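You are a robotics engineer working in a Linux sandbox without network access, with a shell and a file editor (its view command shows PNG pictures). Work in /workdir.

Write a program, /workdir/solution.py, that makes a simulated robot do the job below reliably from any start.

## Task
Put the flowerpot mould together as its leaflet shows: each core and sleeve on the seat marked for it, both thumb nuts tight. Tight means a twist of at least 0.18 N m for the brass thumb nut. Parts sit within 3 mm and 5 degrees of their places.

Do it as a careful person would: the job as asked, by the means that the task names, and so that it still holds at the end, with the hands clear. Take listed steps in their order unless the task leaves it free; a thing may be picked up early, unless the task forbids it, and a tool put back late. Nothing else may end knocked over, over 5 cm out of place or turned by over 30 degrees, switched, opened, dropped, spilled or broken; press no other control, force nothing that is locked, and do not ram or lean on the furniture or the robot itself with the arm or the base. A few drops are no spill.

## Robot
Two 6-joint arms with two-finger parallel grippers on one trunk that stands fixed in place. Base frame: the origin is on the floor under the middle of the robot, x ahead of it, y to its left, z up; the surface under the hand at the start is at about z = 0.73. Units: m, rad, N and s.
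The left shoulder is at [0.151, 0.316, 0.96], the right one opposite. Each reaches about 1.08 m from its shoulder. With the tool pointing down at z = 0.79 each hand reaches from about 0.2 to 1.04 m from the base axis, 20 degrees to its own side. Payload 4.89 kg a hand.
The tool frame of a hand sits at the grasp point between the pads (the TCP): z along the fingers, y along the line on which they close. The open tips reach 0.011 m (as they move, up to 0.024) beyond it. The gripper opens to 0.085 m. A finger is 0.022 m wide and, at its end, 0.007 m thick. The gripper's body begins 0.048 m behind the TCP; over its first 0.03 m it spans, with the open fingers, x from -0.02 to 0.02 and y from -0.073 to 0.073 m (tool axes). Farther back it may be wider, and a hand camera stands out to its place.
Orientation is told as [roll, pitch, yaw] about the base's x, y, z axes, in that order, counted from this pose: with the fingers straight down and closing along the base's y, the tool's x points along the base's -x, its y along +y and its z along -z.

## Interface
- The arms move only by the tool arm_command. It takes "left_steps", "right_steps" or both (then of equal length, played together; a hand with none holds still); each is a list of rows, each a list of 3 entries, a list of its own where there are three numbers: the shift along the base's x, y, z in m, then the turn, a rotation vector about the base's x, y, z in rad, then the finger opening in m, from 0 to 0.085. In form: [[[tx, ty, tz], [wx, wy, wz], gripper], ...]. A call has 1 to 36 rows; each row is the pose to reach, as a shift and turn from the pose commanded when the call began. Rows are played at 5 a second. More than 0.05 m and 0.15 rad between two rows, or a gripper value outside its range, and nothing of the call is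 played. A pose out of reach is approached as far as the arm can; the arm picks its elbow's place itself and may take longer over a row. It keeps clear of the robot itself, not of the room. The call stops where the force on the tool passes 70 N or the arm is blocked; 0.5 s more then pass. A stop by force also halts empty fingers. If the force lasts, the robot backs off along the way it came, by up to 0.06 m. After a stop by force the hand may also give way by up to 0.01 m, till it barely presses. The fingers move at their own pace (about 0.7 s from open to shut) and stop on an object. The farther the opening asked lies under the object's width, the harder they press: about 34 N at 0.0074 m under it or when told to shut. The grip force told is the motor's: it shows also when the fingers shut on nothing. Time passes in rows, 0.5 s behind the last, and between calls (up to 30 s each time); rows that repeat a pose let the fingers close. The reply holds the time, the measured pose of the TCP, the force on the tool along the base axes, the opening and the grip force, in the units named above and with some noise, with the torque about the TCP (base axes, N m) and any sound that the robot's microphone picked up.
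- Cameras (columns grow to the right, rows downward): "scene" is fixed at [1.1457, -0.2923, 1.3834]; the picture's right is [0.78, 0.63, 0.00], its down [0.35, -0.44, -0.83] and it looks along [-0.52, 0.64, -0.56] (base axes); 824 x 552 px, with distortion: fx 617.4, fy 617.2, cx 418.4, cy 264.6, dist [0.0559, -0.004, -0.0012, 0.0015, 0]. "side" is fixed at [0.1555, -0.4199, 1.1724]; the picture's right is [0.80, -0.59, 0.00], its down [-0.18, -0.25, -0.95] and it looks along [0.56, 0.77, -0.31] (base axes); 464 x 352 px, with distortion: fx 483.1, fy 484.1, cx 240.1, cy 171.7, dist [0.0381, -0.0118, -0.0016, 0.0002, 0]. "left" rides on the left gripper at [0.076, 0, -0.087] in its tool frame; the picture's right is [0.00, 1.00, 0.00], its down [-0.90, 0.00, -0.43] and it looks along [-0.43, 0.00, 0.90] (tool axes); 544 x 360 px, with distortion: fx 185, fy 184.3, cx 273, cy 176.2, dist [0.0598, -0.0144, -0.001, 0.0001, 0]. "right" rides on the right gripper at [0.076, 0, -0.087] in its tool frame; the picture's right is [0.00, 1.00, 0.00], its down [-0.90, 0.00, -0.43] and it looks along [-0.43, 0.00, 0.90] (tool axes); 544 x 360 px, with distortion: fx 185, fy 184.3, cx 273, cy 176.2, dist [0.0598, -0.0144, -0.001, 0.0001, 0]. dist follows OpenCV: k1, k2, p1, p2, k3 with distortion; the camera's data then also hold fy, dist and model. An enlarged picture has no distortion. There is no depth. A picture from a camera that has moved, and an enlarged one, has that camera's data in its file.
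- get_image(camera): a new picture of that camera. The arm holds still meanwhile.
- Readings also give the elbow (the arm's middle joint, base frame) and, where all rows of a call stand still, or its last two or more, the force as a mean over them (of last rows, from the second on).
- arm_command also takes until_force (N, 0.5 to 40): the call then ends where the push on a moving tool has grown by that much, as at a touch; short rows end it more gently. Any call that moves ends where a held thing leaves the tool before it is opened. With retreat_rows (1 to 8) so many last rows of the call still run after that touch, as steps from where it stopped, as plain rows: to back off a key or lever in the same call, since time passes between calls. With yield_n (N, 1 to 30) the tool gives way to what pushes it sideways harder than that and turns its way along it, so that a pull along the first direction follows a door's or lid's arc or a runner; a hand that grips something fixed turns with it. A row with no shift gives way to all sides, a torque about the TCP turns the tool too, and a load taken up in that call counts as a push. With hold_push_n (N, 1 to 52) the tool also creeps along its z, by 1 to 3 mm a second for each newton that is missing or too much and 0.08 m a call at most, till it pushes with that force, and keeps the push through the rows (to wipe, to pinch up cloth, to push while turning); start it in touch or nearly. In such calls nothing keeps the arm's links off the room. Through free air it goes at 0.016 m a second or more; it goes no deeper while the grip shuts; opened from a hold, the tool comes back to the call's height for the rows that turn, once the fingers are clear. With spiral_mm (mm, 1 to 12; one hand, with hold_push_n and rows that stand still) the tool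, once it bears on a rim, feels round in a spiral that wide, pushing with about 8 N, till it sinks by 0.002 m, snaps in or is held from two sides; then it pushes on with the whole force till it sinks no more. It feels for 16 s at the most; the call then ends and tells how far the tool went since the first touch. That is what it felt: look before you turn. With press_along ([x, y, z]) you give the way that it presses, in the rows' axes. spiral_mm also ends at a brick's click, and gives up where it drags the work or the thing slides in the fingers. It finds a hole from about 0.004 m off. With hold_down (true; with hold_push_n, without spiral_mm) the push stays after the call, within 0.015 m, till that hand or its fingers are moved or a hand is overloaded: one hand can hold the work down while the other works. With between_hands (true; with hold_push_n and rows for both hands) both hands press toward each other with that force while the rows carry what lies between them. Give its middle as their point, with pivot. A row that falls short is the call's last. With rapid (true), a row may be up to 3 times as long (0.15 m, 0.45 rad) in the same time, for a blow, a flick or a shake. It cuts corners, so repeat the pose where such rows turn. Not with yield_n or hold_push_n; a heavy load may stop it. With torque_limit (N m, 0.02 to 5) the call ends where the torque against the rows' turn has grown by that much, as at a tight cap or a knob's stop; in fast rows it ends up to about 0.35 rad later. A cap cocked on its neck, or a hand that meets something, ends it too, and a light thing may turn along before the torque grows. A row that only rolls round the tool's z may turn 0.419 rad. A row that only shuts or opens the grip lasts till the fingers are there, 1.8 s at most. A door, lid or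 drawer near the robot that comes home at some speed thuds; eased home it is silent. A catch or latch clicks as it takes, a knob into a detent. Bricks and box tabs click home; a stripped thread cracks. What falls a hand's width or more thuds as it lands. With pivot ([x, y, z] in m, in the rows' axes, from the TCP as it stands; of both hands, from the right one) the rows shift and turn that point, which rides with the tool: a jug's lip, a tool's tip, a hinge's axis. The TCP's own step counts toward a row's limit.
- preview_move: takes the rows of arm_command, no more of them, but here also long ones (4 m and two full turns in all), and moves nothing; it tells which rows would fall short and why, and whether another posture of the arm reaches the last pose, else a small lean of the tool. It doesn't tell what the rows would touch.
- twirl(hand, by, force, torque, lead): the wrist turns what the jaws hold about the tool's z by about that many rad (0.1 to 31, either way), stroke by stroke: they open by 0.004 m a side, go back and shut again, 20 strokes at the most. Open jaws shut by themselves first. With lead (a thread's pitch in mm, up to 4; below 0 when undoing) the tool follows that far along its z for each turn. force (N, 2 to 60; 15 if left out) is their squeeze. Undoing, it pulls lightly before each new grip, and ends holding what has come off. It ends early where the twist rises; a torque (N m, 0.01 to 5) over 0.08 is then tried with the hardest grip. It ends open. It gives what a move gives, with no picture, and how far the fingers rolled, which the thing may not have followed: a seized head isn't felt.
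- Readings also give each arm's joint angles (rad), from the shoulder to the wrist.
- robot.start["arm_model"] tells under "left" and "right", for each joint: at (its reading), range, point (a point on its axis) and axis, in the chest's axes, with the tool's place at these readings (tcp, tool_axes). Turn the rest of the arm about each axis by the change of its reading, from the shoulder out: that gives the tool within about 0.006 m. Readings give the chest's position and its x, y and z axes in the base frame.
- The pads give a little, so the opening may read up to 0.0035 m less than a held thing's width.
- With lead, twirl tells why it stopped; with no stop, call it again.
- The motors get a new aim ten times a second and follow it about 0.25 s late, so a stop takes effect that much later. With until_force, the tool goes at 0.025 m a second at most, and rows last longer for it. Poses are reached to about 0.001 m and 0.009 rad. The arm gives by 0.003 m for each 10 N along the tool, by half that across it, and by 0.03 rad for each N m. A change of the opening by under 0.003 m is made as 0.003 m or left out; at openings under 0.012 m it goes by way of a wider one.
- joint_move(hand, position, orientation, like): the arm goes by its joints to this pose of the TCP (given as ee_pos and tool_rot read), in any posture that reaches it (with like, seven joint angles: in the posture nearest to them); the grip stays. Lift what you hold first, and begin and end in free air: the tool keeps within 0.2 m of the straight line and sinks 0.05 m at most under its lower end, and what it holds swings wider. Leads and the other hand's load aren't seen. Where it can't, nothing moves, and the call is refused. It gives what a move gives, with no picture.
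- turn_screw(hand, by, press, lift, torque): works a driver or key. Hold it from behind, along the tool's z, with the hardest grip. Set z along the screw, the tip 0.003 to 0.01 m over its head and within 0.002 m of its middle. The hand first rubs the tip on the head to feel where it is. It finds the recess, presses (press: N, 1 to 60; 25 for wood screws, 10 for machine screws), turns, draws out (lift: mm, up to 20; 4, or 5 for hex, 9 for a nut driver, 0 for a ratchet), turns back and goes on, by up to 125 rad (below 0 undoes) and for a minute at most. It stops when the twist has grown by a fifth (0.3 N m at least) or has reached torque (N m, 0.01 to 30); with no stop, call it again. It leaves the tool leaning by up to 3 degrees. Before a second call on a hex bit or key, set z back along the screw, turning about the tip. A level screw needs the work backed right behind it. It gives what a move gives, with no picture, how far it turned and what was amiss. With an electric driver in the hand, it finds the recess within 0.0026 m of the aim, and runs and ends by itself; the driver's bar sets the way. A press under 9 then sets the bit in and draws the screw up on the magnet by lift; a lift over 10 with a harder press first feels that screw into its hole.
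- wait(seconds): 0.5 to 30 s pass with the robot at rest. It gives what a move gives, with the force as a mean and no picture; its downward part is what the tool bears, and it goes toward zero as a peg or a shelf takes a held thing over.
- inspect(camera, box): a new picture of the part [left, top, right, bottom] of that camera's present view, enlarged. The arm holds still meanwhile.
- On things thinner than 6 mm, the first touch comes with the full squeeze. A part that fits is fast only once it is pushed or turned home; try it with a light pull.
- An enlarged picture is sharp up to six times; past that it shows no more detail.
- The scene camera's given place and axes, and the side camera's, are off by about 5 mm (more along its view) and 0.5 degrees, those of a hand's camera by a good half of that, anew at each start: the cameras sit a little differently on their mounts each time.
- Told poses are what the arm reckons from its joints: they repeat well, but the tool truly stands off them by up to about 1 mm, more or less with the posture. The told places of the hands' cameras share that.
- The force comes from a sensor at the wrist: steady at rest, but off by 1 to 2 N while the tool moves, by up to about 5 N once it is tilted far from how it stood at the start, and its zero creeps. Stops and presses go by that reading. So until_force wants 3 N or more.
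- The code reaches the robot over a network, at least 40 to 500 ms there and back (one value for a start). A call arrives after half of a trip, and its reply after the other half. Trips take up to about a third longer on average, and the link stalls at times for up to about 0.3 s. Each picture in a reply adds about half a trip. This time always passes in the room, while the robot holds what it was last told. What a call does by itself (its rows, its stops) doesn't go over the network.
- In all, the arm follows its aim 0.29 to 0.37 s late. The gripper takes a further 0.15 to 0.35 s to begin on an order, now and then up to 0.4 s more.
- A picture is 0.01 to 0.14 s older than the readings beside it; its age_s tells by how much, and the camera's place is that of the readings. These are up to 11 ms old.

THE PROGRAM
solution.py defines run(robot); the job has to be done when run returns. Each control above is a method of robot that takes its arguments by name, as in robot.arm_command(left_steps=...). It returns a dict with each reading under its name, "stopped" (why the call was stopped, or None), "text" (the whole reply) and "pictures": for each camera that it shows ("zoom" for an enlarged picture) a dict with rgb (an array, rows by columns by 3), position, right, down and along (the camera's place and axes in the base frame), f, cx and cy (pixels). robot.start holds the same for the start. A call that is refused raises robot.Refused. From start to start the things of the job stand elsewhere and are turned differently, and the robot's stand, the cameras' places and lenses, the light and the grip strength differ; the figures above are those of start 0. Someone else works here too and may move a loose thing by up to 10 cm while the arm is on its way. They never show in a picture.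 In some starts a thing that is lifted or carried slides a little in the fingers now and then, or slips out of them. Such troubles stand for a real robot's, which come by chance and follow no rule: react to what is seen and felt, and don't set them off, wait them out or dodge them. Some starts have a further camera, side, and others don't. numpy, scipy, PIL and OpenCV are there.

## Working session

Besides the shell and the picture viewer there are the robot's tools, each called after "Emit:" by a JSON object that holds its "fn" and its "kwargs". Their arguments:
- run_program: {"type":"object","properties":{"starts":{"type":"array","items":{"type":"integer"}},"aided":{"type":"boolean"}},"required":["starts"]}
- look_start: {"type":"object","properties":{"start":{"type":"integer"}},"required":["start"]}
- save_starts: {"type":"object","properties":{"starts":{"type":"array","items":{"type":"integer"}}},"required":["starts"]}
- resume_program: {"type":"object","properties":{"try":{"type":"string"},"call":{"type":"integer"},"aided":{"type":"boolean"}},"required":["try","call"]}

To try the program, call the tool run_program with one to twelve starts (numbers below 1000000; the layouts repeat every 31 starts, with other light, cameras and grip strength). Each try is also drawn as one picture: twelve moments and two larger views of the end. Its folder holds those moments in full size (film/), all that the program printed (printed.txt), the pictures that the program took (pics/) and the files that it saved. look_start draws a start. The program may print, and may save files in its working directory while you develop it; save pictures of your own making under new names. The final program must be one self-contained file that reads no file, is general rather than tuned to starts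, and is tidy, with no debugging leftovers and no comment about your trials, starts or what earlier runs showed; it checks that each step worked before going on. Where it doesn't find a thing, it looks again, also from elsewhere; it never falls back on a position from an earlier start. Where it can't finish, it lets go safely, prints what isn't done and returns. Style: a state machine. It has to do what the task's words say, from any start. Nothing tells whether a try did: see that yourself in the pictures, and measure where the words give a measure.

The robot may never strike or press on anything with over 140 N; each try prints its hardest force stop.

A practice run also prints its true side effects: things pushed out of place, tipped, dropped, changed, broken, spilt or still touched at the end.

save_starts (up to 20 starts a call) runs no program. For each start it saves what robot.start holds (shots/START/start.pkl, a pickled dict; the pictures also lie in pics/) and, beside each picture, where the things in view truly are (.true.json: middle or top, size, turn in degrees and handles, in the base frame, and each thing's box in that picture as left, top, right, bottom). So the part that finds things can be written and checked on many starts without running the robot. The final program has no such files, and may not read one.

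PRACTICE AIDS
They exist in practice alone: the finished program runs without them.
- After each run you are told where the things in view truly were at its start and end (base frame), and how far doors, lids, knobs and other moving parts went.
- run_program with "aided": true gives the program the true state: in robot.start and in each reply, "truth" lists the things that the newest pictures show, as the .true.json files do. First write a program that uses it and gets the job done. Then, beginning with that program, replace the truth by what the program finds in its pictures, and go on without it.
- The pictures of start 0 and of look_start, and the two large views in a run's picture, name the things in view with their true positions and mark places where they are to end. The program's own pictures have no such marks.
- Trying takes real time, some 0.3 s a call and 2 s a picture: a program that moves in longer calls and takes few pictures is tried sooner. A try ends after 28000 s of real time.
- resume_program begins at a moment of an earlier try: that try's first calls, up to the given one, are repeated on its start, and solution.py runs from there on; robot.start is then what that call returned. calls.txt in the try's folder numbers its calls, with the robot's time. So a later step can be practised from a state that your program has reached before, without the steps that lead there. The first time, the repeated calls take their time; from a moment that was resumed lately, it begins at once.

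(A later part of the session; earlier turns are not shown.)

```bash
cd /workdir && sed -n 260,760p solution.py
```

```text
    edges = [view.edges(plate_outline(pose), 1 * MM) for view, pose in zip(views, poses)]

    def residuals(x):
        outline = plate_outline(x[6:])
        for view in views:
            view.remount(x[:6])
        return np.concatenate([misses(view, outline, found) for view, found in zip(views, edges)])

    x = np.append(np.zeros(6), np.median(poses, 0))
    for scale in (8.0, 2.0, 0.6):
        x = solve(residuals, x, scale, [100] * 3 + [50] * 3 + [1] * 4)
    return x[:6], x[6:], float(np.median(np.abs(residuals(x))))


def colour_gains(views, plate):
    """The gains that give the mat beside the plate its own colour, whatever the light and the camera."""
    strip = moved(segment((0.045, -0.1, -PLATE_HEIGHT), (0.045, 0.1, -PLATE_HEIGHT), 50), rot_z(plate[3]), plate[:3])
    return MAT_COLOUR / np.maximum(np.median([view.colours(strip[:, :3]) for view in views], (0, 1)), 1.0)



# ---------------------------------------------------------------- the parts
# A part's frame: origin in the middle of the face that it rests on, z up along its axis.

@dataclass(frozen=True, eq=False)
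class Kind:
    name: str
    profile: np.ndarray      # (radius, height) of the outside, from the bottom up
    bores: np.ndarray        # radii of the openings in the bottom and the top face
    tint: tuple              # ranges of log(red / green) and log(green / blue)

    @property
    def radius(self):
        return self.profile[:, 0].max()

    @property
    def height(self):
        return self.profile[-1, 1]

    @property
    def peg(self):
        return -self.profile[0, 1]

    @property
    def band(self):
        """The heights between which it is widest; the fingers hold it there."""
        return self.profile[self.profile[:, 0] == self.radius, 1]

    @property
    def lying_tilt(self):
        """The tilt at which it lies on its side: a core rests on its flange and its tip."""
        radius, height = self.profile[-2]
        return np.pi / 2 + np.arctan2(self.radius - radius, max(height - self.band[1], MM))


def kind(name, profile, bores, tint):
    return Kind(name, np.array(profile) * MM, np.array(bores) * MM, tint)


def core(name, peg, flange, top, height):
    return kind(name, [(peg - 1, -9), (peg, -8), (peg, 0), (flange, 0), (flange, 7), (flange - 1, 8),
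                       (flange - 2.2, 8), (top + 0.9, height - 1), (top, height)], (0, 0), YELLOW)


def tube(name, radius, height, bores, tint):
    return kind(name, [(radius, 0), (radius, height)], bores, tint)


YELLOW, RED, BLUE = ((-0.1, 0.45), (0.45, 3)), ((0.45, 3), (-0.4, 0.5)), ((-3, -0.15), (-3, -0.25))
GREY, BLACK = ((-0.2, 0.2), (-0.25, 0.25)), ((-0.25, 0.2), (-0.4, 0.2))
CORES = (core("small core", 4, 9, 4.6, 19), core("medium core", 5, 11, 5.85, 22),
         core("large core", 6, 13, 7.05, 25))
SLEEVES = (tube("yellow sleeve", 15, 34, (9.4, 2.95), YELLOW), tube("red sleeve", 17, 34, (11.4, 2.95), RED),
           tube("blue sleeve", 19, 34, (13.4, 2.95), BLUE))
SPACER = tube("spacer", 8, 34, (4.4, 4.4), GREY)
NUT = kind("thumb nut", [(7, 0), (7, 5), (13, 5), (13, 14)], (3.25, 3.25), YELLOW)
CUP = kind("pouring cup", [(3.8, -9), (4.8, -8), (4.8, 0), (9, 0), (9, 14)], (0, 7.35), GREY)
BAR = tube("clamp bar", 18, 10, (5.1, 5.1), BLACK)
BAR_HALF = (0.091, 0.018)
BAR_HOLES = ((-STUD_Y, 3.4 * MM), (STUD_Y, 3.4 * MM)) + tuple((y, BAR.bores[1]) for y in SEATS)


@dataclass(eq=False)
class Part:
    kind: Kind
    origin: np.ndarray
    axes: np.ndarray = field(default_factory=lambda: np.eye(3))
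    support: float = 0.0     # share of its outline that the pictures bore out

    def at(self, height):
        return self.origin + height * self.axes[:, 2]

    def local(self, points):
        return (points - self.origin) @ self.axes

    @property
    def middle(self):
        return self.at((self.kind.height - self.kind.peg) / 2)

    @property
    def yaw(self):
        return float(np.arctan2(-self.axes[0, 1], self.axes[1, 1]))

    @property
    def tilt(self):
        return float(np.arccos(np.clip(self.axes[2, 2], -1, 1)))

    @property
    def upright(self):
        return self.tilt < 0.01

    @property
    def span(self):
        """Its least and its greatest y."""
        radii, heights = self.kind.profile.T
        along = np.clip(self.axes[1, 2], -1, 1)
        return self.origin[1] + np.array([np.min(heights * along - radii * np.sqrt(1 - along ** 2)),
                                          np.max(heights * along + radii * np.sqrt(1 - along ** 2))])

    @property
    def width(self):
        return float(np.ptp(self.span))

    def end_for_end(self):
        return Part(self.kind, self.at(self.kind.band.sum()), self.axes @ turn([0.0, np.pi, 0.0]), self.support)


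def centred(sort, middle, axes):
    return Part(sort, middle - (sort.height - sort.peg) / 2 * axes[:, 2], axes)


def attitude(tilt, toward):
    """The axes of a round part whose top is tilted toward a level direction; its y stays level."""
    return rot_z(toward) @ turn([0.0, tilt, 0.0])


def top_outline(sort):
    rims = [circle(sort.profile[-1, 0], sort.height, count=40)]
    return np.vstack(rims + [circle(sort.bores[1], sort.height, count=28)] * bool(sort.bores[1]))


def bore_outlines(sort, eye):
    """The rims of the openings that face `eye`."""
    return [circle(bore, height, count=int(bore / (0.4 * MM)) + 12)
            for bore, height, outward in zip(sort.bores, (-sort.peg, sort.height), (-1, 1))
            if bore and outward * unit(eye - height * UP)[2] > 0.2]


def round_outline(sort, eye, with_peg):
    """The rims and flanks of a round part that can be seen from `eye`, in the part's frame."""
    radii, heights = sort.profile.T
    rims = {sort.height: radii[-1], **{height: sort.radius for height in sort.band}}
    if with_peg:
        rims[heights[0]] = radii[0]
    pieces = [circle(radius, height, count=int(radius / (0.4 * MM)) + 8) for height, radius in rims.items()]
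    pieces += bore_outlines(sort, eye)
    toward, away = np.arctan2(eye[1], eye[0]), np.hypot(eye[0], eye[1])
    for (r0, h0), (r1, h1) in zip(sort.profile[:-1], sort.profile[1:]):
        if h1 - h0 > 4 * MM and (h0 >= 0 or with_peg):
            cosine = (r0 + (r1 - r0) / (h1 - h0) * (eye[2] - h0)) / max(away, 1e-6)
            count = int((h1 - h0) * away / np.linalg.norm(eye) / (1.5 * MM)) + 1
            for a in toward + np.arccos(cosine) * np.array([-1, 1]) if abs(cosine) < 0.9 else ():
                pieces.append(segment(rot_z(a) @ (r0, 0.0, h0), rot_z(a) @ (r1, 0.0, h1), count))
    outline = np.vstack(pieces)
    rays = outline[:, None, :3] + unit(eye - outline[:, :3])[:, None] * (np.arange(1, 40) * MM)[:, None]
    depth = np.interp(rays[..., 2], heights, radii, 0, 0) - np.hypot(rays[..., 0], rays[..., 1])
    return outline[depth.max(1) < 0.05 * MM]


def bar_outline(eye):
    """The bar's holes, and on each side the top edge or, if that side shows, the bottom edge."""
    pieces = [circle(radius, BAR.height, (x, 0.0), 16) for x, radius in BAR_HOLES]
    for axis, count in ((0, 10), (1, 36)):
        for sign in (-1, 1):
            ends = np.zeros((2, 3))
            ends[:, axis] = sign * BAR_HALF[axis]
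            ends[:, 1 - axis] = -BAR_HALF[1 - axis], BAR_HALF[1 - axis]
            ends[:, 2] = 0.0 if sign * eye[axis] > BAR_HALF[axis] else BAR.height
            pieces.append(segment(*ends, count))
    return np.vstack(pieces)


def outline_of(part, view, with_peg=False):
    eye = part.local(view.position)
    return bar_outline(eye) if part.kind is BAR else round_outline(part.kind, eye, with_peg)


def refine(views, part, outlines, reaches, stiffness):
    """Fits a part's shift and its turn about its middle, starting from where it is thought to be."""
    def changed(x):
        return centred(part.kind, part.middle + x[:3], turn(x[3:]) @ part.axes)

    def outlines_at(x):
        guess = changed(x)
        return [moved(outline, guess.axes, guess.origin) for outline in outlines]

    x, support = fit(views, outlines_at, np.zeros(6), np.array(reaches) * MM, stiffness)
    return replace(changed(x), support=support)


def best_first(parts):
    return sorted(parts, key=lambda part: -part.support)


def best_of(parts):
    return best_first(parts)[0]


# How stiffly a fit keeps a part's x, y, z and its turn about them.
FREE, FIXED = 10.0, 1e7
STANDING = (FREE, FREE, FIXED, FIXED, FIXED, FIXED)
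SLIDING = (FREE, FREE, FIXED, FIXED, FIXED, 1.0)
NEARBY = (4000.0, 4000.0, FIXED, FIXED, FIXED, 30.0)
TUMBLED = (FREE, FREE, 200.0, 1.0, 1.0, 1.0)


def has_tint(colour, tint):
    red, green, blue = np.moveaxis(np.log(colour + 8.0), -1, 0)
    return ((tint[0][0] < red - green) & (red - green < tint[0][1])
            & (tint[1][0] < green - blue) & (green - blue < tint[1][1]))


def face_matches(view, part):
    """Whether the top face has the part's colour, is even, and is brighter than its opening."""
    sort, bore = part.kind, part.kind.bores[1]
    ring = circle((sort.profile[-1, 0] + bore) / 2, sort.height)
    face = view.colours(moved(ring, part.axes, part.origin)[:, :3])
    hole = view.colours(moved(circle(0.5 * bore, sort.height), part.axes, part.origin)[:, :3])
    colour = np.median(face, 0)
    even = np.percentile(np.linalg.norm(tinted(face) - tinted(colour), axis=1), 75) < 0.4
    hollow = not bore or np.percentile(hole.sum(1), 30) < (0.9 if sort is CUP else 0.7) * colour.sum()
    return has_tint(colour, sort.tint) and even and hollow


def peaks(score, least, apart, count):
    """Indices of the best local maxima."""
    tops = np.argwhere((score >= cv2.dilate(score, np.ones((2 * apart + 1,) * 2))) & (score > least))
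    return [tuple(t) for t in tops[np.argsort(-score[tuple(tops.T)])][:count]]


def edge_field(image):
    """The edges' direction at each pixel as a doubled angle, of length 1 where there is a clear edge."""
    log = np.log(image + 25.0)
    slope = cv2.Sobel(log, -1, 0, 1) + 1j * cv2.Sobel(log, -1, 1, 0)
    doubled = (slope ** 2).sum(-1)
    return doubled / (np.abs(doubled) + 0.08)


def outline_score(edges, outline, step):
    """For each pixel: how well an outline centred there runs along the edges (up to 1)."""
    half = int(np.abs(outline[:, :2]).max() / step) + 2
    kernel = np.zeros((2 * half + 1,) * 2, complex)
    cells = np.round(outline[:, :2] / step).astype(int) + half
    np.add.at(kernel, tuple(cells.T), -(outline[:, 3] + 1j * outline[:, 4]) ** 2 / len(outline))
    return sum(cv2.filter2D(pick(edges).astype(np.float32), -1, pick(kernel).astype(np.float32),
                            borderType=cv2.BORDER_CONSTANT) for pick in (np.real, np.imag))


def find_round(view, sort, centre, reach):
    """The upright parts of one kind that rest at the height of `centre`, within `reach` of it."""
    top = np.asarray(centre) + sort.height * UP
    step = max(view.pixel_size(top), sort.profile[-1, 0] / 16)
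    image, points, seen = view.ground(top, reach + sort.radius + 2 * step, step)
    outline = top_outline(sort)
    score = outline_score(edge_field(image) * seen, outline, step)
    found = []
    for cell in peaks(score, 0.4, 3, 8):
        part = Part(sort, points[cell] - sort.height * UP)
        part = refine([view], part, [outline], (1.2 + step / MM, 0.8, 0.6), STANDING)
        if sort in CORES:                    # the flange tells a core's top from the whole of a smaller core
            whole = refine([view], part, [outline_of(part, view)], (0.8, 0.6), STANDING)
            part.support = (part.support + whole.support) / 2
        if (part.support > 0.62 and np.abs(part.origin - centre).max() < reach and face_matches(view, part)
                and all(flat_distance(part.origin, other.origin) > sort.radius for other in found)):
            found.append(part)
    return found


BAR_YAWS = np.arange(60) * np.pi / 60


def find_bar(view, centre, reach):
    """The bar, if it lies at the height of `centre` within `reach` of it."""
    step = 1.5 * MM
    image, points, seen = view.ground(np.asarray(centre) + BAR.height * UP, reach + BAR_HALF[0], step)
    edges = edge_field(image) * seen
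    outline = bar_outline(UP)
    scores = np.array([outline_score(edges, moved(outline, rot_z(yaw), 0), step) for yaw in BAR_YAWS])
    best = None
    for cell in peaks(scores.max(0), 0.15, 3, 6):
        part = Part(BAR, points[cell] - BAR.height * UP, rot_z(BAR_YAWS[np.argmax(scores[:, cell[0], cell[1]])]))
        part = refine([view], part, [outline_of(part, view)], (4, 3, 2, 1.2, 0.8), SLIDING)
        face = moved(rectangle((0, 0), (0.085, 0.012), BAR.height, 8 * MM), part.axes, part.origin)[:, :3]
        if (part.support > (best.support if best else 0.55) and np.abs(part.origin - centre).max() < reach
                and has_tint(np.median(view.colours(face), 0), BAR.tint)):
            best = part
    return [best] if best else []


def find(view, sort, centre, reach):
    return find_bar(view, centre, reach) if sort is BAR else find_round(view, sort, centre, reach)


def confirm(view, part):
    """A part measured anew within a few millimetres of its known place; None if it isn't there."""
    if not part.upright:
        outline, stiffness, least = outline_of(part, view, True), NEARBY, 0.35
    elif part.kind is BAR:
        outline, stiffness, least = outline_of(part, view), SLIDING, 0.55
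    else:
        outline, stiffness, least = top_outline(part.kind), STANDING, 0.55
    seen = best_of([refine([view], part, [outline], reaches, stiffness)
                    for reaches in ((3, 2, 1.2, 0.6), (1.2, 0.8, 0.6))])
    return seen if seen.support > least else None


# ---------------------------------------------------------------- parts that lie anyhow

def all_attitudes(sort):
    """Axes in even steps over all that look different."""
    if sort is BAR:
        return [rot_z(yaw) for yaw in BAR_YAWS]
    tilts = np.linspace(0.0, np.pi, 13)[:7 if sort is SPACER else 13]
    return [attitude(tilt, toward) for tilt in tilts
            for toward in np.linspace(0.0, 2 * np.pi, int(24 * np.sin(tilt)) + 1, endpoint=False)]


def cast(view, points, height):
    """Where the camera's rays through points meet a level plane."""
    rays = points - view.position
    return view.position + rays * (height - view.position[2]) / rays[..., 2:]


def search(views, sort, centre, reach, rise, attitudes):
    """Spots within `reach` of `centre` and `rise` of its height, and how well each attitude shows at each."""
    step = 2 * MM if sort is BAR else max(sort.height + sort.peg, 2 * sort.radius) / 20
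    ticks = [np.arange(-round(half / step), round(half / step) + 1) * step for half in (reach, reach, rise)]
    spots = centre + np.stack(np.meshgrid(*ticks, indexing="ij"), -1)
    scores = np.zeros((len(attitudes),) + spots.shape[:3], np.float32)
    for view in views:
        cells = np.round((cast(view, spots, centre[2]) - centre)[..., :2] / step).astype(int)
        half = np.abs(cells).max() + (50 if sort is BAR else 16)
        image, _, seen = view.ground(centre, half * step, step / 3)
        edges = edge_field(cv2.blur(image, (3, 3))[::3, ::3]) * seen[::3, ::3]
        for score, axes in zip(scores, attitudes):
            part = centred(sort, centre, axes)
            outline = moved(outline_of(part, view, True), axes, part.origin)
            flat = cast(view, outline[:, :3], centre[2])
            along = unit(cast(view, outline[:, :3] + 1e-4 * outline[:, 3:], centre[2]) - flat)
            score += outline_score(edges, np.hstack([flat - centre, along]), step)[tuple((cells + half).T)].T
    return spots, scores / len(views)


def guesses(sort, spots, scores, attitudes, count):
    """The best-scoring poses that differ clearly in attitude."""
    spots, scores = spots.reshape(-1, 3), scores.reshape(len(attitudes), -1)
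    chosen = []
    for k in np.argsort(-scores.max(1)):
        if len(chosen) < count and all(other.axes[:, 2] @ attitudes[k][:, 2] < 0.93 for other in chosen):
            chosen.append(centred(sort, spots[np.argmax(scores[k])], attitudes[k]))
    return chosen


def polish(views, part, stages=((3, 2), (1.5, 1), (0.8, 0.6))):
    """A tumbled part's pose fitted to the views; its outline is drawn anew at each stage."""
    for reaches in stages:
        part = refine(views, part, [outline_of(part, view, True) for view in views], reaches, TUMBLED)
    return part


def bore_support(views, part):
    """The share of the rims of a part's openings that lies on an edge."""
    on_edge = [np.zeros(1, bool)]
    for view in views:
        for rim in bore_outlines(part.kind, part.local(view.position)):
            rim = moved(rim, part.axes, part.origin)
            edges = view.edges(rim, 1.5 * MM)
            edges[2][edges[2]] = np.abs(misses(view, rim, edges)) * view.pixel_size(part.origin) < 0.5 * MM
            on_edge.append(edges[2])
    return np.concatenate(on_edge).mean()


def colour_share(view, part):
    """The share of a part's picture that has its colour."""
    sort = part.kind
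    heights = np.linspace(-sort.peg, sort.height, 12)[1:-1]
    inner = np.vstack([circle(0.5 * np.interp(h, *sort.profile.T[::-1]), h, count=8) for h in heights])
    return has_tint(view.colours(moved(inner, part.axes, part.origin)[:, :3]), sort.tint).mean()


def spot(view, sort, centre, reach, has_room):
    """What might be a part of this kind in one view; the height of each is only a guess."""
    attitudes = all_attitudes(sort)
    spots, scores = search([view], sort, centre, reach, 0.0, attitudes)
    tint = has_tint(view.colours(spots[:, :, 0]), sort.tint).astype(np.float32)
    score = (scores.max(0)[..., 0] + 0.3 * cv2.blur(tint, (9, 9))) * has_room(spots[:, :, 0])
    found = []
    for i, j in peaks(score, 0.4, 5, 5):
        near = np.s_[max(i - 4, 0):i + 5, max(j - 4, 0):j + 5]
        part = best_of([polish([view], guess)
                        for guess in guesses(sort, spots[near], scores[(slice(None), *near)], attitudes, 8)])
        found.append(replace(centred(sort, cast(view, part.middle, centre[2]), part.axes),
                             support=part.support * colour_share(view, part)))
    return found


def measure(views, lead, has_room):
    """The pose of a part near `lead` as several views have it."""
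    sort, attitudes = lead.kind, all_attitudes(lead.kind)
    if sort is BAR:
        attitudes = [rot_z(lead.yaw + yaw) @ turn([0.0, pitch, 0.0]) @ turn([roll, 0.0, 0.0])
                     for yaw in np.linspace(-0.06, 0.06, 5) for pitch in np.linspace(-0.36, 0.36, 13)
                     for roll in (-0.5, 0.0, 0.5)]
    spots, scores = search(views, sort, lead.middle, 0.016, 0.03, attitudes)
    part = best_of([polish(views, guess) for guess in guesses(sort, spots, scores * has_room(spots), attitudes, 8)])
    nudges = np.vstack([np.eye(3), -np.eye(3)]) * 1.2 * MM
    for _ in range(2):
        part = best_of([part] + [polish(views, replace(part, origin=part.origin + nudge), [(0.8, 0.6, 0.6)])
                                 for nudge in nudges])
    if sort is NUT or sort in SLEEVES:
        part = max(part, polish(views, part.end_for_end(), [(0.8, 0.6)]), key=lambda each: bore_support(views, each))
    enough = 0.4 if sort is SPACER else 1.0       # steel mirrors what is round it
    part.support *= min(max(colour_share(view, part) for view in views) / enough, 1.0)
    return part


def squared(part):
    """A measured part with its y level, and exactly upright or upside down if it is nearly so."""
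    if part.kind is SPACER and part.tilt > np.pi / 2:
        part = part.end_for_end()
    tilt, toward = part.tilt, np.arctan2(part.axes[1, 2], part.axes[0, 2])
    if part.kind is BAR:
        axes = part.axes if abs(part.axes[2, 0]) > 0.02 or tilt > 0.06 else rot_z(part.yaw)
    else:
        axes = attitude(tilt, toward) if np.sin(tilt) > 0.07 else attitude(np.pi * round(tilt / np.pi), 0.0)
    return replace(centred(part.kind, part.middle, axes), support=part.support)


# ---------------------------------------------------------------- the arm and what it must not touch
# A pose is (x, y, z, roll, lean, yaw) of the left hand's grasp point; a positive lean lifts the camera.

SHOULDER = np.array([0.06, 0.42, 0.96])
TRUNK_FRONT = 0.19
UPPER_ARM, FOREARM = 0.425, 0.392
WRIST_BEHIND, WRIST_LINK, WRIST_ASIDE = 0.242, 0.1, 0.134
CAMERA = np.array([0.076, 0.0, -0.087])
CAMERA_PITCH = 0.446
WIDE_OPEN = 0.085
PAD_HALF = 0.011
FINGERS_DOWN = np.diag([-1.0, 1.0, -1.0])


def tool_axes(pose):
    return Rotation.from_euler("xyz", np.asarray(pose)[..., 3:]).as_matrix() @ FINGERS_DOWN


def raised(pose, by):
    return pose + np.array([0.0, 0.0, by, 0.0, 0.0, 0.0])


def posture(poses):
    """For each pose: balls (centre, radius) round the wrist's housings, and whether the joints allow it."""
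    axes = tool_axes(poses)
    back = -axes[..., 2]
    wrist = poses[:, :3] + WRIST_BEHIND * back
    x, y, z = (wrist - SHOULDER).T
    span = np.sqrt(np.maximum(x * x + y * y - WRIST_ASIDE ** 2, 1e-6))
    heading = np.arctan2(y, x) + np.arctan2(WRIST_ASIDE, span)
    ahead = np.stack([np.cos(heading), np.sin(heading), 0 * heading], 1)
    pitch = np.arctan2(np.sum(back * ahead, 1), back[:, 2])
    link = ahead * np.cos(pitch)[:, None] - UP * np.sin(pitch)[:, None]
    out = span - WRIST_LINK * np.cos(pitch)
    stretch = np.hypot(out, z + WRIST_LINK * np.sin(pitch))
    expected = poses[:, 5] - heading
    twist = np.arctan2(np.sum(np.cross(axes[..., 0], link) * back, 1), -np.sum(axes[..., 0] * link, 1))
    knuckle, left, lean = wrist - WRIST_LINK * link, np.cross(UP, ahead), poses[:, 4]
    meets_forearm = (lean > 0.93) & (np.sum(back * left, 1) < -0.43) & (stretch < 0.62)
    allowed = ((np.abs(expected + wrap(twist - expected)) < 2.9) & (np.abs(poses[:, 5] - 0.13) < 2.6)
               & (stretch > 0.156 + 0.1 * lean ** 2) & (stretch < UPPER_ARM + FOREARM - 0.02)
               & (out > 0.09) & (knuckle[:, 0] > TRUNK_FRONT) & ~meets_forearm)
    across = np.cross(link, left)
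    rim = [knuckle - 0.032 * link + 0.016 * (np.cos(a) * across + np.sin(a) * left) for a in np.arange(6) * np.pi / 3]
    centres = np.stack([wrist, knuckle, knuckle + WRIST_ASIDE * left, *rim], 1)
    return centres, np.array([0.065, 0.05, 0.065] + [0.03] * len(rim)), allowed


def finger_reach(opening):
    """How far the fingertips stand out beyond the grasp point."""
    return np.sqrt(0.0573 ** 2 - (opening / 2 - 0.0051) ** 2) - 0.0327


def hand_shape(opening):
    """Balls (x, y, z, radius) in the tool's frame that trace the fingers, the body and the camera."""
    inner, tip = opening / 2, finger_reach(opening)
    contour = np.array([(0.02, 0.0, -0.048), (0.02, 0.015, -0.048), (PAD_HALF, inner, tip - 0.0375),
                        (PAD_HALF, inner, tip), (PAD_HALF, inner + 0.007, tip),
                        (PAD_HALF, inner + 0.014, tip - 0.006), (0.0135, inner + 0.032, tip - 0.04),
                        (0.02, 0.064 + 0.1 * opening, -0.062 - 0.3 * opening)])
    trace = np.vstack([np.linspace(a, b, int(np.linalg.norm(b - a) / 0.007) + 1, endpoint=False)
                       for a, b in zip(contour[:-1], contour[1:])] + [contour[-1:]])
    balls = [(across * x, side * y, z, 0.0)
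```

```bash
cd /workdir && sed -n 760,1300p solution.py
```

```text
    balls = [(across * x, side * y, z, 0.0)
             for x, y, z in trace for side in (-1, 1) for across in (-1, -0.33, 0.33, 1)]
    balls += [(0.0, 0.0, z, 0.042) for z in np.arange(-0.09, -0.21, -0.03)]
    balls += [(-0.045, y, z, 0.015) for y in (-0.008, 0.008) for z in (-0.092, -0.117)]
    balls += [(0.055, 0.0, -0.103, 0.02), (0.074, 0.0, -0.103, 0.02), (0.086, 0.0, -0.097, 0.02)]
    return np.array(balls)


def robot_balls(poses, shape):
    """For each pose: the centres of the balls round hand and wrist; their radii; whether the joints allow it."""
    centres, radii, allowed = posture(poses)
    points = poses[:, None, :3] + shape[:, :3] @ tool_axes(poses).transpose(0, 2, 1)
    return np.concatenate([points, centres], 1), np.append(shape[:, 3], radii), allowed


def part_points(part):
    sort = part.kind
    if sort is BAR:
        points = np.vstack([rectangle((0, 0), BAR_HALF, z, 6 * MM) for z in (0.0, sort.height)]
                           + [segment((-BAR_HALF[0], 0, 0), (BAR_HALF[0], 0, 0), 24)])
    else:
        points = np.vstack([circle(radius, z, count=12) for radius, z in sort.profile])[:, :3] @ rot_z(np.pi / 12)
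    return points[:, :3] @ part.axes.T + part.origin


def lowest(part):
    return part_points(part)[:, 2].min()


@lru_cache(maxsize=64)
def part_block(part):
    """An upright block round a part: (x, y, yaw, half length, half width, rounding, top)."""
    sort, top = part.kind, part_points(part)[:, 2].max()
    if sort is BAR:
        return (*part.origin[:2], part.yaw, *BAR_HALF, 0.0, top)
    x, y, z = part.axes[:, 2]
    length, rounding = np.hypot(x, y) * (sort.height + sort.peg) / 2, abs(z) * sort.radius
    return (*part.middle[:2], np.arctan2(y, x), length, sort.radius - rounding, rounding, top)


def round_corner(a, b):
    """The distance from a solid's square corner, given those from its two faces; negative inside."""
    return np.sqrt(np.maximum(a, 0) ** 2 + np.maximum(b, 0) ** 2) + np.minimum(np.maximum(a, b), 0)


def beside(block, points):
    """The level distance of points from a block's side, negative inside."""
    x, y, yaw, length, width, rounding, _ = block
    x, y = points[..., 0] - x, points[..., 1] - y
    along = np.abs(x * np.cos(yaw) + y * np.sin(yaw)) - length
    across = np.abs(y * np.cos(yaw) - x * np.sin(yaw)) - width
    return round_corner(along, across) - rounding


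def outside(block, points):
    return round_corner(beside(block, points), points[..., 2] - block[-1])


def overlap(a, b):
    """Whether two parts would take up the same room on the table."""
    a, b = (b, a) if b.kind is BAR else (a, b)
    return beside(part_block(a), b.middle) < b.kind.radius - 3 * MM


# The fixed things of the workplace in the plate's frame: (x, y, half length, half width, rounding, top).
CORE_RACK = (0.035, 0.144, 0.074, 0.022, 0.0, -0.001)
CUP_RACK = (0.035, -0.151, 0.074, 0.020, 0.0, -0.001)
PLATE = (*PLATE_MIDDLE, *PLATE_HALF, 0.0, 0.0)
TABLE = (0.0, 0.0, 1.0, 1.0, 0.0, -PLATE_HEIGHT)
SUPPORTS = (CORE_RACK, CUP_RACK, PLATE, TABLE)
STUDS = tuple((0.0, y, 0.0, 0.0, 0.003, STUD_HEIGHT) for y in (-STUD_Y, STUD_Y))
OTHER_KIT = ((0.0465, -0.37, 0.0625, 0.1, 0.0, 0.102), (0.194, -0.374, 0.032, 0.1, 0.0, 0.125),
             (0.103, -0.359, 0.133, 0.1, 0.0, 0.008))
WALL_Y = 0.265
LEAFLET_SLOPE = 0.55         # from the upright, away from the robot


def home_of(sort):
    """What the loose parts of a kind stand on or in."""
    return CUP_RACK if sort is CUP else CORE_RACK if sort in CORES else TABLE


class Room:
    """What is known of the workplace: the plate, the leaflet's foot, and the parts."""

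    def __init__(self, plate):
        self.origin, self.yaw = plate[:3], plate[3]
        self.axes = rot_z(self.yaw)
        self.table = self.origin[2] - PLATE_HEIGHT
        self.leaflet = (0.22, 0.0, WALL_Y)   # its foot in the plate's frame: x = first + second * y, up to y = third
        self.parts = []
        self.shunned = []                    # poses that have gone wrong for the part in work
        self.blocked = []                    # directions in which it could not be pushed

    def start_afresh(self):
        self.shunned, self.blocked = [], []

    def point(self, x, y, z=0.0):
        return self.origin + self.axes @ (x, y, z)

    def local(self, points):
        return (points - self.origin) @ self.axes

    def support(self, point):
        """The rack, plate or table under a point."""
        x, y, _ = self.local(point)
        return next((s for s in SUPPORTS if abs(x - s[0]) < s[2] and abs(y - s[1]) < s[3]), TABLE)

    def place(self, fixture):
        x, y, *size, top = fixture
        return (*self.point(x, y)[:2], self.yaw, *size, self.origin[2] + top)

    def blocks(self, without=None):
        return ([self.place(fixture) for fixture in SUPPORTS + STUDS + OTHER_KIT]
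                + [part_block(part) for part in self.parts if part is not without])

    def ground(self, point):
        """The top of the highest thing under a point."""
        return max(block[-1] for block in self.blocks() if beside(block, point) < 0)

    def floor(self, part):
        """The height that a part rests at, its peg aside."""
        return max(lowest(part), self.place(self.support(part.middle))[-1])

    def at_home(self, part):
        """Whether a part stands as the loose parts of this job do."""
        home = home_of(part.kind)
        return (part.upright and self.support(part.origin) is home and abs(self.local(part.origin)[2] - home[-1]) < MM
                and self.from_walls(part.origin) > 0 and all(beside(self.place(k), part.origin) > 0 for k in OTHER_KIT))

    def from_walls(self, points):
        """The distance of points from the wall and the leaflet, whichever is nearer."""
        x, y, z = np.moveaxis(self.local(points), -1, 0)
        offset, slope, end = self.leaflet
        before = offset + slope * y - x
        from_face = before * np.cos(LEAFLET_SLOPE) + (z + PLATE_HEIGHT) * np.sin(LEAFLET_SLOPE)
        return np.minimum(WALL_Y - y, round_corner(from_face, y - slope * before - end))

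    def gaps(self, points, radii=0.0, floor=0.0, without=None):
        """From each ball to the nearest thing; mere points may come close to what is no higher than `floor`."""
        least = self.from_walls(points)
        for block in self.blocks(without):
            counted = np.broadcast_to((radii > 0) | (block[-1] > floor + 2 * MM), least.shape)
            least[counted] = np.minimum(least[counted], outside(block, points[counted]))
        return least - radii

    def clearance(self, poses, shape, floor=0.0, without=None):
        """For each pose: the gap between the robot and the room, negative where it can't be taken."""
        points, radii, allowed = robot_balls(poses, shape)
        for pose in self.shunned:
            allowed &= np.any(np.abs(poses - pose) > (0.025, 0.025, np.inf, 0.2, 0.2, 0.3), 1)
        return np.where(allowed, self.gaps(points, radii, floor, without).min(1), -1.0)

    def lift_needed(self, poses, shape, margin):
        """For each pose: how far it must rise to pass over all that comes within `margin` of the robot."""
        points, radii, _ = robot_balls(poses, shape)
        ground = np.max([np.where(beside(block, points) < radii + margin, block[-1], 0.0)
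                         for block in self.blocks()], 0)
        return np.max(ground + radii - points[..., 2], 1)

    def solids(self, sort):
        """The blocks that a part of this kind can't be in; it may well be round a stud or a core."""
        return ([self.place(fixture) for fixture in SUPPORTS + OTHER_KIT]
                + [part_block(part) for part in self.parts if not (sort in SLEEVES and part.kind in CORES)])

    def has_room(self, sort, points):
        """Whether the middle of a resting part can be at each point: clear of all, but not far above it."""
        gap = np.min([outside(block, points) for block in self.solids(sort)], 0)
        return (gap > 1 * MM) & (gap < (0.05 if sort is BAR else 0.026)) & (self.from_walls(points) > 4 * MM)

    def rested(self, part):
        """A measured part set down exactly on what is under it; None if it can't be where it was measured."""
        body = np.linspace(part.at(3 * MM), part.at(part.kind.height - 3 * MM), 5)
        if min(outside(block, body).min() for block in self.solids(part.kind)) < 0.5 * MM:
            return None
        ground = self.place(self.support(part.middle))[-1]
        for foot in [lowest(part)] + [part.origin[2]] * part.upright:
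            if abs(foot - ground) < 2.5 * MM:
                return replace(part, origin=part.origin + (ground - foot) * UP)
        return part if self.gaps(np.vstack([part_points(part), body])).min() < 3.5 * MM else None


def measure_leaflet(view, room):
    """The line along which the pale leaflet stands on the table, as Room keeps it; None if it doesn't show."""
    def steps(x, y):
        before, behind = (view.project(np.stack(np.broadcast_arrays(x + shift, y, -PLATE_HEIGHT), -1) @ room.axes.T
                                       + room.origin) for shift in (-3 * MM, 3 * MM))
        return np.log((view.sample(behind)[..., 2] + 10) / (view.sample(before)[..., 2] + 10)), view.inside(behind)

    offsets, slopes = np.meshgrid(np.arange(0.19, 0.36, 2 * MM), np.arange(-0.3, 0.31, 0.01), indexing="ij")
    y = np.linspace(-0.14, 0.14, 29)
    step, _ = steps(offsets[..., None] + slopes[..., None] * y, y)
    score = np.median(step, -1) + 0.2 * step.mean(-1)
    best = np.unravel_index(np.argmax(score), score.shape)
    if score[best] < 0.2:
        return None
    y = np.arange(0.14, WALL_Y, 2 * MM)
    step, seen = steps(offsets[best] + slopes[best] * y, y)
    end = y[np.argmax(np.cumsum(np.where(seen & (step < 0.25 * score[best]), -1.0, 1.0)))]
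    return offsets[best], slopes[best], end


# ---------------------------------------------------------------- planning
# A grip is a part as it lies in the tool's frame.

LEANS = np.concatenate([np.arange(-10, 0) * 0.08, np.arange(14) * 0.084])
TURNS = np.arange(24) * np.pi / 12
GRIP_PLAY = (0.016, 0.009)       # how much wider than a part the fingers come down over it
RELEASE_PLAY = 0.008
TIP_GAP = 1.5 * MM               # between the fingertips and what a part rests on
DEEPEST = 5 * MM                 # how far the fingertips reach past the middle of a part's band
LEAST_GAP, GOOD_GAP = 2.5 * MM, 10 * MM
HEADROOM = 0.012
AWKWARD = 100.0                  # the cost of a pose on the way that the arm may not quite reach
WRIST_ALONE = np.zeros((0, 4))


@dataclass
class Grasp:
    pose: np.ndarray
    opening: float
    grip: Part
    rest: float              # the tilt at which the part is to be set aside; None if it goes to its seat


def in_tool(part, pose):
    axes = tool_axes(pose)
    return replace(part, origin=axes.T @ (part.origin - pose[:3]), axes=axes.T @ part.axes)


def in_base(grip, pose):
    axes = tool_axes(pose)
    return replace(grip, origin=axes @ grip.origin + pose[:3], axes=axes @ grip.axes)


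def loaded_shape(grip, opening):
    return np.vstack([hand_shape(opening), np.pad(part_points(grip), ((0, 0), (0, 1)))])


def poses_for(grip, middle, axes, turns):
    """The poses that give a gripped part this middle and these axes, turned about the upright by each of `turns`."""
    roll, lean, yaw = Rotation.from_matrix(axes @ grip.axes.T @ FINGERS_DOWN).as_euler("xyz")
    poses = np.array([(0.0, 0.0, 0.0, roll, lean, wrap(yaw + each)) for each in turns])
    poses[:, :3] = middle - tool_axes(poses) @ grip.middle
    return poses


def tightness(gaps):
    """The cost of a narrow gap; endless where it is too narrow."""
    return np.where(gaps < LEAST_GAP, np.inf, 3 * np.maximum(1 - gaps / GOOD_GAP, 0) ** 2)


def plan_setting(room, grip, seated, now, without=None):
    """The best pose for making a gripped part the `seated` one, and its cost."""
    poses = poses_for(grip, seated.middle, seated.axes, (0.0, np.pi) if grip.kind is BAR else TURNS)
    costs = (tightness(room.clearance(poses, hand_shape(grip.width + RELEASE_PLAY), seated.origin[2], without))
             + 0.15 * np.abs(poses[:, 5] - now[5]) + 0.3 * np.abs(np.cos(poses[:, 5] - room.yaw)))
    return poses[np.argmin(costs)], costs.min()


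def regrip_poses(sort, tilt, yaws):
    """Where the hand needs room to take a part from the origin: from straight above, or leaning to turn it over."""
    ahead, lean = (0.018, min(sort.lying_tilt - 0.65, LEANS[-1])) if tilt else (0.0, 0.0)
    return np.array([(*(rot_z(yaw) @ (ahead, 0.0, 0.024)), 0.0, lean, wrap(yaw)) for yaw in yaws])


def plan_parking(room, grip, tilt, now, without=None):
    """The best pose for resting a gripped part at a tilt on a free spot of the table, and its cost."""
    sort, axes = grip.kind, attitude(tilt, room.yaw)
    spots = np.array([room.point(x, y, -PLATE_HEIGHT)
                      for x in np.arange(-0.22, 0.22, 0.02) for y in np.arange(-0.22, 0.21, 0.02)])
    free = room.gaps(spots, floor=room.table, without=without)
    spots, free = np.pad(spots, ((0, 0), (0, 3)))[free > sort.radius + GOOD_GAP], free[free > sort.radius + GOOD_GAP]
    rise = -lowest(centred(sort, np.zeros(3), axes)) * UP
    poses = (spots[:, None] + poses_for(grip, rise, axes, TURNS)).reshape(-1, 6)
    later = (spots[:, None] + regrip_poses(sort, tilt, room.yaw + TURNS)).reshape(-1, 6)
    costs = (np.repeat(3 * np.linalg.norm((spots - now)[:, :2], axis=1) + 30 * np.maximum(0.06 - free, 0), len(TURNS))
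             + 0.1 * np.abs(poses[:, 5] - now[5]) + tightness(room.clearance(poses, WRIST_ALONE) - 2 * MM)
             + tightness(room.clearance(later, WRIST_ALONE) - 6 * MM))
    loaded, empty = loaded_shape(grip, grip.width + RELEASE_PLAY), hand_shape(2 * sort.radius + GRIP_PLAY[0])
    best, least = None, np.inf
    for some in np.array_split(np.argsort(costs), len(costs) // 100)[:20]:
        if costs[some[0]] + 0.4 >= least:
            break
        total = (costs[some] + tightness(room.clearance(poses[some], loaded, room.table, without))
                 + tightness(room.clearance(later[some], empty, room.table, without) - 2 * MM))
        if total.min() < least:
            best, least = poses[some[np.argmin(total)]], total.min()
    return best, least


def pad_grips(sort, axes, floors, offset):
    """Ways to hold a part that has these axes in the tool's frame, each after its cost.

    The fingertips stay above the `floors`, planes given as (normal, height) in the part's frame.
    The hold is `offset` along the part from its middle.
    """
    if abs(axes[1, 2]) > 0.5:
        hold, line = (sort.height - sort.peg) / 2 * UP, 3 * MM * axes[:, 1]
    elif sort is BAR:
        hold, line = np.array([offset, 0.0, sort.height / 2]), sort.height / 2 * axes[:, 2]
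    else:
        hold, line = (sort.band.mean() + offset) * UP, (np.ptp(sort.band) / 2 - abs(offset)) * axes[:, 2]
    grip = Part(sort, np.zeros(3), axes)
    x = np.arange(-8, 9) * 1.5 * MM
    depth = np.full(len(x), DEEPEST)
    for normal, height in floors:
        up = axes @ normal
        sunk = x * up[0] + PAD_HALF * abs(up[0]) + (grip.width / 2 + 0.015) * abs(up[1])
        depth = np.minimum(depth, (hold @ normal - height - TIP_GAP - sunk) / -up[2])
    x, depth = np.tile(x, 2), np.append(depth, depth - 3 * MM)
    along = np.linspace(-1, 1, 15)[:, None]
    covered = 2 * np.linalg.norm(line) * np.mean(np.clip((PAD_HALF - np.abs(x + along * line[0])) / (5 * MM), 0, 1)
                                                 * np.clip((depth - along * line[2]) / (2 * MM), 0, 1), 0)
    costs = np.where(covered > 1.5 * MM, 3 * MM / (covered + 1e-9) + 20 * np.abs(x) - 20 * depth, np.inf)
    origins = np.stack([x, 0 * x, finger_reach(grip.width) - depth], 1) - axes @ hold
    origins[:, 1] = -grip.span.mean()
    best = np.argmin(costs)
    return [(costs[k] + 0.7 * (k != best), replace(grip, origin=origins[k]))
            for k in range(len(x)) if np.isfinite(costs[k]) and (k - best) % 17 in (0, 2, 15, 4, 13)]


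def strain(lean):
    return abs(lean) + 0.5 * lean ** 2


def possible_grips(part, floor, cramped):
    """All ways to hold a part as (cost, grip, rest); the nearer that brings it to its seat, the cheaper."""
    sort, options = part.kind, []
    sides = [0.0] if part.upright and sort is not BAR else [0.0, np.pi]
    if sort is not BAR and abs(part.axes[2, 2]) < 0.45:
        sides += [np.pi / 2, -np.pi / 2]
    offsets = [0.0]
    if sort is BAR:
        offsets += [0.025, -0.025, 0.05, -0.05, 0.065, -0.065]
    elif cramped and not part.upright and np.ptp(sort.band) > 0.03:
        offsets += [0.012, -0.012]
    for side, lean in product(sides, LEANS):
        axes = tool_axes([0, 0, 0, 0, lean, side]).T @ attitude(0.0 if sort is BAR else part.tilt, 0.0)
        rests = {None: 0.0, 0.0: 3.0}
        if abs(axes[1, 2]) > 0.5:
            rests = {part.tilt: 13.0}
        elif sort is not BAR and not part.upright:
            rests.update({sort.lying_tilt: 12.0, np.pi: 24.0})
        for (rest, cost), offset in product(rests.items(), offsets):
            resting = Part(sort, np.zeros(3), attitude(rest or 0.0, 0.0))
            up = axes @ resting.axes[2]
            next_lean = np.arctan2(up[0], -up[2])
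            unfit = rest is None and (abs(offset) > 0.035 or (sort is NUT and abs(next_lean) > 0.05))
            if LEANS[0] - 0.01 < next_lean < LEANS[-1] + 0.01 and not unfit:
                floors = [(part.axes[2], floor - part.origin[2]),
                          (resting.axes[2], 0.0 if rest is None else lowest(resting))]
                cost += strain(lean) + strain(next_lean) + 15 * abs(offset) + 0.5 * (lean < -0.65)
                options += [(cost + more, grip, rest) for more, grip in pad_grips(sort, axes, floors, offset)]
    return options


def plan_grasp(room, part, seated, now, cramped=False):
    """The best Grasp for a part, or None; if `cramped`, it tries more ways and lets the fingers come closer."""
    floor = room.floor(part)
    slack, count = (LEAST_GAP, 144) if cramped else (0.0, 48)
    lying = part.kind is not BAR and abs(part.axes[2, 2]) < 0.999
    ends = [part, part.end_for_end()] if lying and part.kind is SPACER else [part]
    options = sorted(((cost + 8 * abs(roll), grip, rest, end.axes @ rot_z(roll))
                      for end, roll in product(ends, (0.0, -0.2, 0.2, -0.35, 0.35) if lying else (0.0,))
                      for cost, grip, rest in possible_grips(replace(end, axes=end.axes @ rot_z(roll)), floor, cramped)
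                      ), key=lambda option: option[0])
    turns = (0.0,) if lying or part.kind is BAR else np.arange(count) * 2 * np.pi / count + room.yaw - part.yaw
    best, least, parking = None, np.inf, {}
    for cost, grip, rest, axes in options:
        if cost >= least:
            break
        poses = poses_for(grip, part.middle, axes, turns)
        poses = poses[room.clearance(poses, WRIST_ALONE) >= LEAST_GAP]
        if not len(poses):
            continue
        costs = np.array([cost + 0.5 * narrow + 0.03 * np.abs(poses[:, 5] - now[5])
                          + tightness(room.clearance(poses, hand_shape(grip.width + play), floor, part) + slack)
                          for narrow, play in enumerate(GRIP_PLAY)])
        if costs.min() < least:
            costs[:, room.clearance(poses, hand_shape(grip.width), floor, part) < LEAST_GAP] = np.inf
        if costs.min() >= least:
            continue
        if rest is None:
            likely = poses[np.argmin(costs.min(0))]
            setting, more = plan_setting(room, grip, seated, likely, part)
            costs += more + 0.15 * (np.abs(poses[:, 5] - setting[5]) - abs(likely[5] - setting[5]))
        else:
            key = (rest, grip.axes.round(3).tobytes())
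            if key not in parking:
                parking[key] = plan_parking(room, grip, rest, poses[0], part)[1]
            costs += parking[key] / 2
        if costs.min() < least:
            narrow, k = np.unravel_index(np.argmin(costs), costs.shape)
            best, least = Grasp(poses[k], grip.width + GRIP_PLAY[narrow], grip, rest), costs.min()
    return best


def plan_nudge(room, part):
    """The poses from and to which the shut fingers best push a part into the open, or None."""
    def cramped(push):
        point = foot + push
        near = 0.04 + part.kind.radius - room.gaps(point[None], floor=floor, without=part)[0]
        return 30 * max(near, 0.0) + 8 * np.linalg.norm(np.maximum(np.abs(room.local(point)[:2]) - 0.1, 0.0))

    floor, shut = room.floor(part), hand_shape(0.0)
    foot = np.append(part.middle[:2], floor)
    body = np.vstack([part_points(part), np.linspace(part.origin, part.at(part.kind.height), 16)])
    closest = np.minimum(room.gaps(body, floor=floor, without=part), 0.0) - 1.5 * MM
    aside, lean, yaw = np.array(list(product((0.0, -4 * MM, 4 * MM), (-0.4, 0.0, 0.3, 0.6, 0.9), TURNS[::2]))).T
    tips = np.column_stack([np.zeros((len(yaw), 4)), lean, wrap(room.yaw + yaw)])
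    tips[:, :3] = (foot + np.outer(2 * TIP_GAP + PAD_HALF * np.abs(np.sin(lean)), UP)
                   - finger_reach(0.0) * tool_axes(tips)[..., 2])
    pushes = [length * rot_z(room.yaw + angle)[:, 0] for length, angle in product((0.02, 0.05, 0.09), TURNS)]
    best, least = None, cramped(0 * UP) + 0.8
    for push in sorted(pushes, key=cramped):
        if (cramped(push) >= least or any(unit(push) @ way > 0.7 for way in room.blocked)
                or np.any(room.gaps(np.linspace(body, body + push, 40), floor=floor, without=part) < closest)):
            continue
        starts = tips + np.outer(aside, np.append(np.cross(UP, unit(push)), np.zeros(3)))
        ends = starts + np.append(push - (part.kind.radius + 7 * MM) * unit(push), np.zeros(3))
        close = np.ones(len(tips), bool)
        while close.any():
            starts[close, :3] -= 3 * MM * unit(push)
            balls, radii, _ = robot_balls(starts[close], shut)
            close[close] = np.min(outside(part_block(part), balls) - radii, 1) < LEAST_GAP
        costs = cramped(push) + 0.2 * strain(lean) + 30 * np.abs(aside)
        for share in (0.0, 1.0, 0.5, 0.25, 0.75, 0.125, 0.375, 0.625, 0.875):
            fit_so_far = costs < least
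            if fit_so_far.any():
                gaps = room.clearance((starts + share * (ends - starts))[fit_so_far], shut, floor, part)
                costs[fit_so_far] += 0.05 * tightness(gaps + 1.5 * MM)
        if costs.min() < least:
            best, least = (starts[np.argmin(costs)], ends[np.argmin(costs)]), costs.min()
    return best


def viewing_pose(point, distance, lean, yaw, above=0.3):
    """The pose that has a point `above` rad over the middle of the picture, clear of the fingers."""
    sight = np.array([np.sin(above - CAMERA_PITCH), 0.0, np.cos(above - CAMERA_PITCH)])
    pose = np.array([0.0, 0.0, 0.0, 0.0, lean, yaw])
    pose[:3] = point - tool_axes(pose) @ (CAMERA + distance * sight)
    return pose


def plan_look(room, point, distance, now, slant=0.0, side=0.0):
    """A clear pose for looking at a point from above, or as near as can be at a `slant` from a `side`."""
    poses = np.array([viewing_pose(point, distance * more, lean, room.yaw + yaw) for more, lean, yaw
                      in product((1.0, 1.3), np.arange(-3, 6) * 0.15, np.arange(-3, 4) * np.pi / 4)])
    sights = poses[:, :3] + tool_axes(poses) @ CAMERA - point
    rays = point + unit(sights)[:, None] * np.arange(0.03, 0.11, 0.01)[:, None]
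    costs = (np.linalg.norm(unit(sights) - attitude(slant, side)[:, 2], axis=1)
             + 0.5 * np.linalg.norm(sights, axis=1) / distance + 0.06 * np.abs(poses[:, 5] - now[5])
             + 0.05 * np.abs(np.sin(2 * (poses[:, 5] - room.yaw)))
             + 0.5 * (room.gaps(rays, floor=point[2]).min(1) < 4 * MM))
    costs[room.clearance(poses, hand_shape(WIDE_OPEN)) < GOOD_GAP] = np.inf
    return poses[np.argmin(costs)] if np.isfinite(costs.min()) else None


def poses_between(a, b, step):
    """Evenly spaced poses after `a`, up to `b`."""
    count = int(max(np.linalg.norm((b - a)[:3]) / step, np.abs((b - a)[3:]).sum() / 0.14)) + 1
    return a + (b - a) * (np.arange(1, count + 1) / count)[:, None]


def poses_along(corners, step):
    return np.vstack([corners[0]] + [poses_between(a, b, step) for a, b in zip(corners[:-1], corners[1:])])


def plan_route(room, start, goal, shape, step, low):
    """The poses of a clear way that rises no more than it must, or None; a `low` one rather goes round things."""
    def via(position, share):
        return np.append(position[:3], start[3:] + share * (goal - start)[3:])

    def wall_gap(poses):
        points, radii, _ = robot_balls(poses, shape)
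        return np.min(room.from_walls(points) - radii)

    hub = np.append(room.point(0.03, -0.02)[:2], max(start[2], goal[2]))
    across = np.cross(UP, unit((goal - start)[:3] * (1, 1, 0)))
    level = np.array([1, 1, 1, 0, 0, 1])
    ways = [[], [via(goal, 0)], [via(start, 1)], [via(hub, 0), via(hub, 1)], [via(hub, 0) * level, via(hub, 1) * level]]
    if low:
        ways += [[via(start[:3] + share * (goal - start)[:3] + aside * across, share)]
                 for share, aside in product((0.15, 0.5, 0.85), (-0.08, -0.04, 0.04, 0.08))]
    needed = min(LEAST_GAP, wall_gap(np.array([start, goal])) - 1 * MM)
    best, least = None, np.inf
    for extra, vias in product((0.0, 0.03, 0.08, 0.16), ways):
        if least < AWKWARD and (extra or not low):
            break
        corners = np.array([start, *vias, goal])
        if low:
            corners[:, 2] = min(start[2], goal[2])
        poses = poses_along(corners, step)
        heights = poses[:, 2] + np.maximum(room.lift_needed(poses, shape, step / 2) + HEADROOM, 0.0) + extra
        if low or np.any(heights > poses[:, 2]):
            heights = maximum_filter1d(heights, 3)
            heights = np.minimum(np.maximum.accumulate(heights), np.maximum.accumulate(heights[::-1])[::-1])
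        poses[:, 2] = heights
        poses = poses_along([start, *poses, goal], 1.5 * step)
        poses = poses[1:][np.abs(np.diff(poses, axis=0)).max(1) > 0.1 * MM]
        if not len(poses):
            return poses
        cost = np.sum(poses[:, 2] - room.table) + AWKWARD * np.sum(~posture(poses)[2])
        if cost < min(least, 5 * AWKWARD) and wall_gap(poses) > needed:
            best, least = poses, cost
    return best


# ---------------------------------------------------------------- the hand

SQUEEZE = 0.008                  # asked opening under a part's width, for the full grip
CEILING = TABLE_GUESS + 0.27     # high enough to be clear of everything
THREAD_LEAD = 1.0                # mm


class Trouble(Exception):
    """Something that did not go as planned."""


class Hand:
    """The left hand: its last readings, its moves and its camera."""

    def __init__(self, robot):
        self.robot = robot
        self.note(robot.start)
        self.asked = WIDE_OPEN
        self.mount, self.gains = np.zeros(6), np.ones(3)
        self.middles = []                    # where held parts were seen along the line of closing
        self.first_picture, self.first_pose = robot.start["pictures"]["left"], self.pose

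    @property
    def middle(self):
        return float(np.median(self.middles)) if self.middles else 0.0

    def note(self, reply):
        roll, lean, yaw = reply["left_tool_rot"]
        joints = reply["left_joint angles"]
        unwound = joints[-1] - joints[0]
        self.pose = np.array([*reply["left_ee_pos"], roll, lean, unwound + wrap(yaw - unwound)])
        self.aim = self.pose                 # what the arm is taken to be commanded to
```

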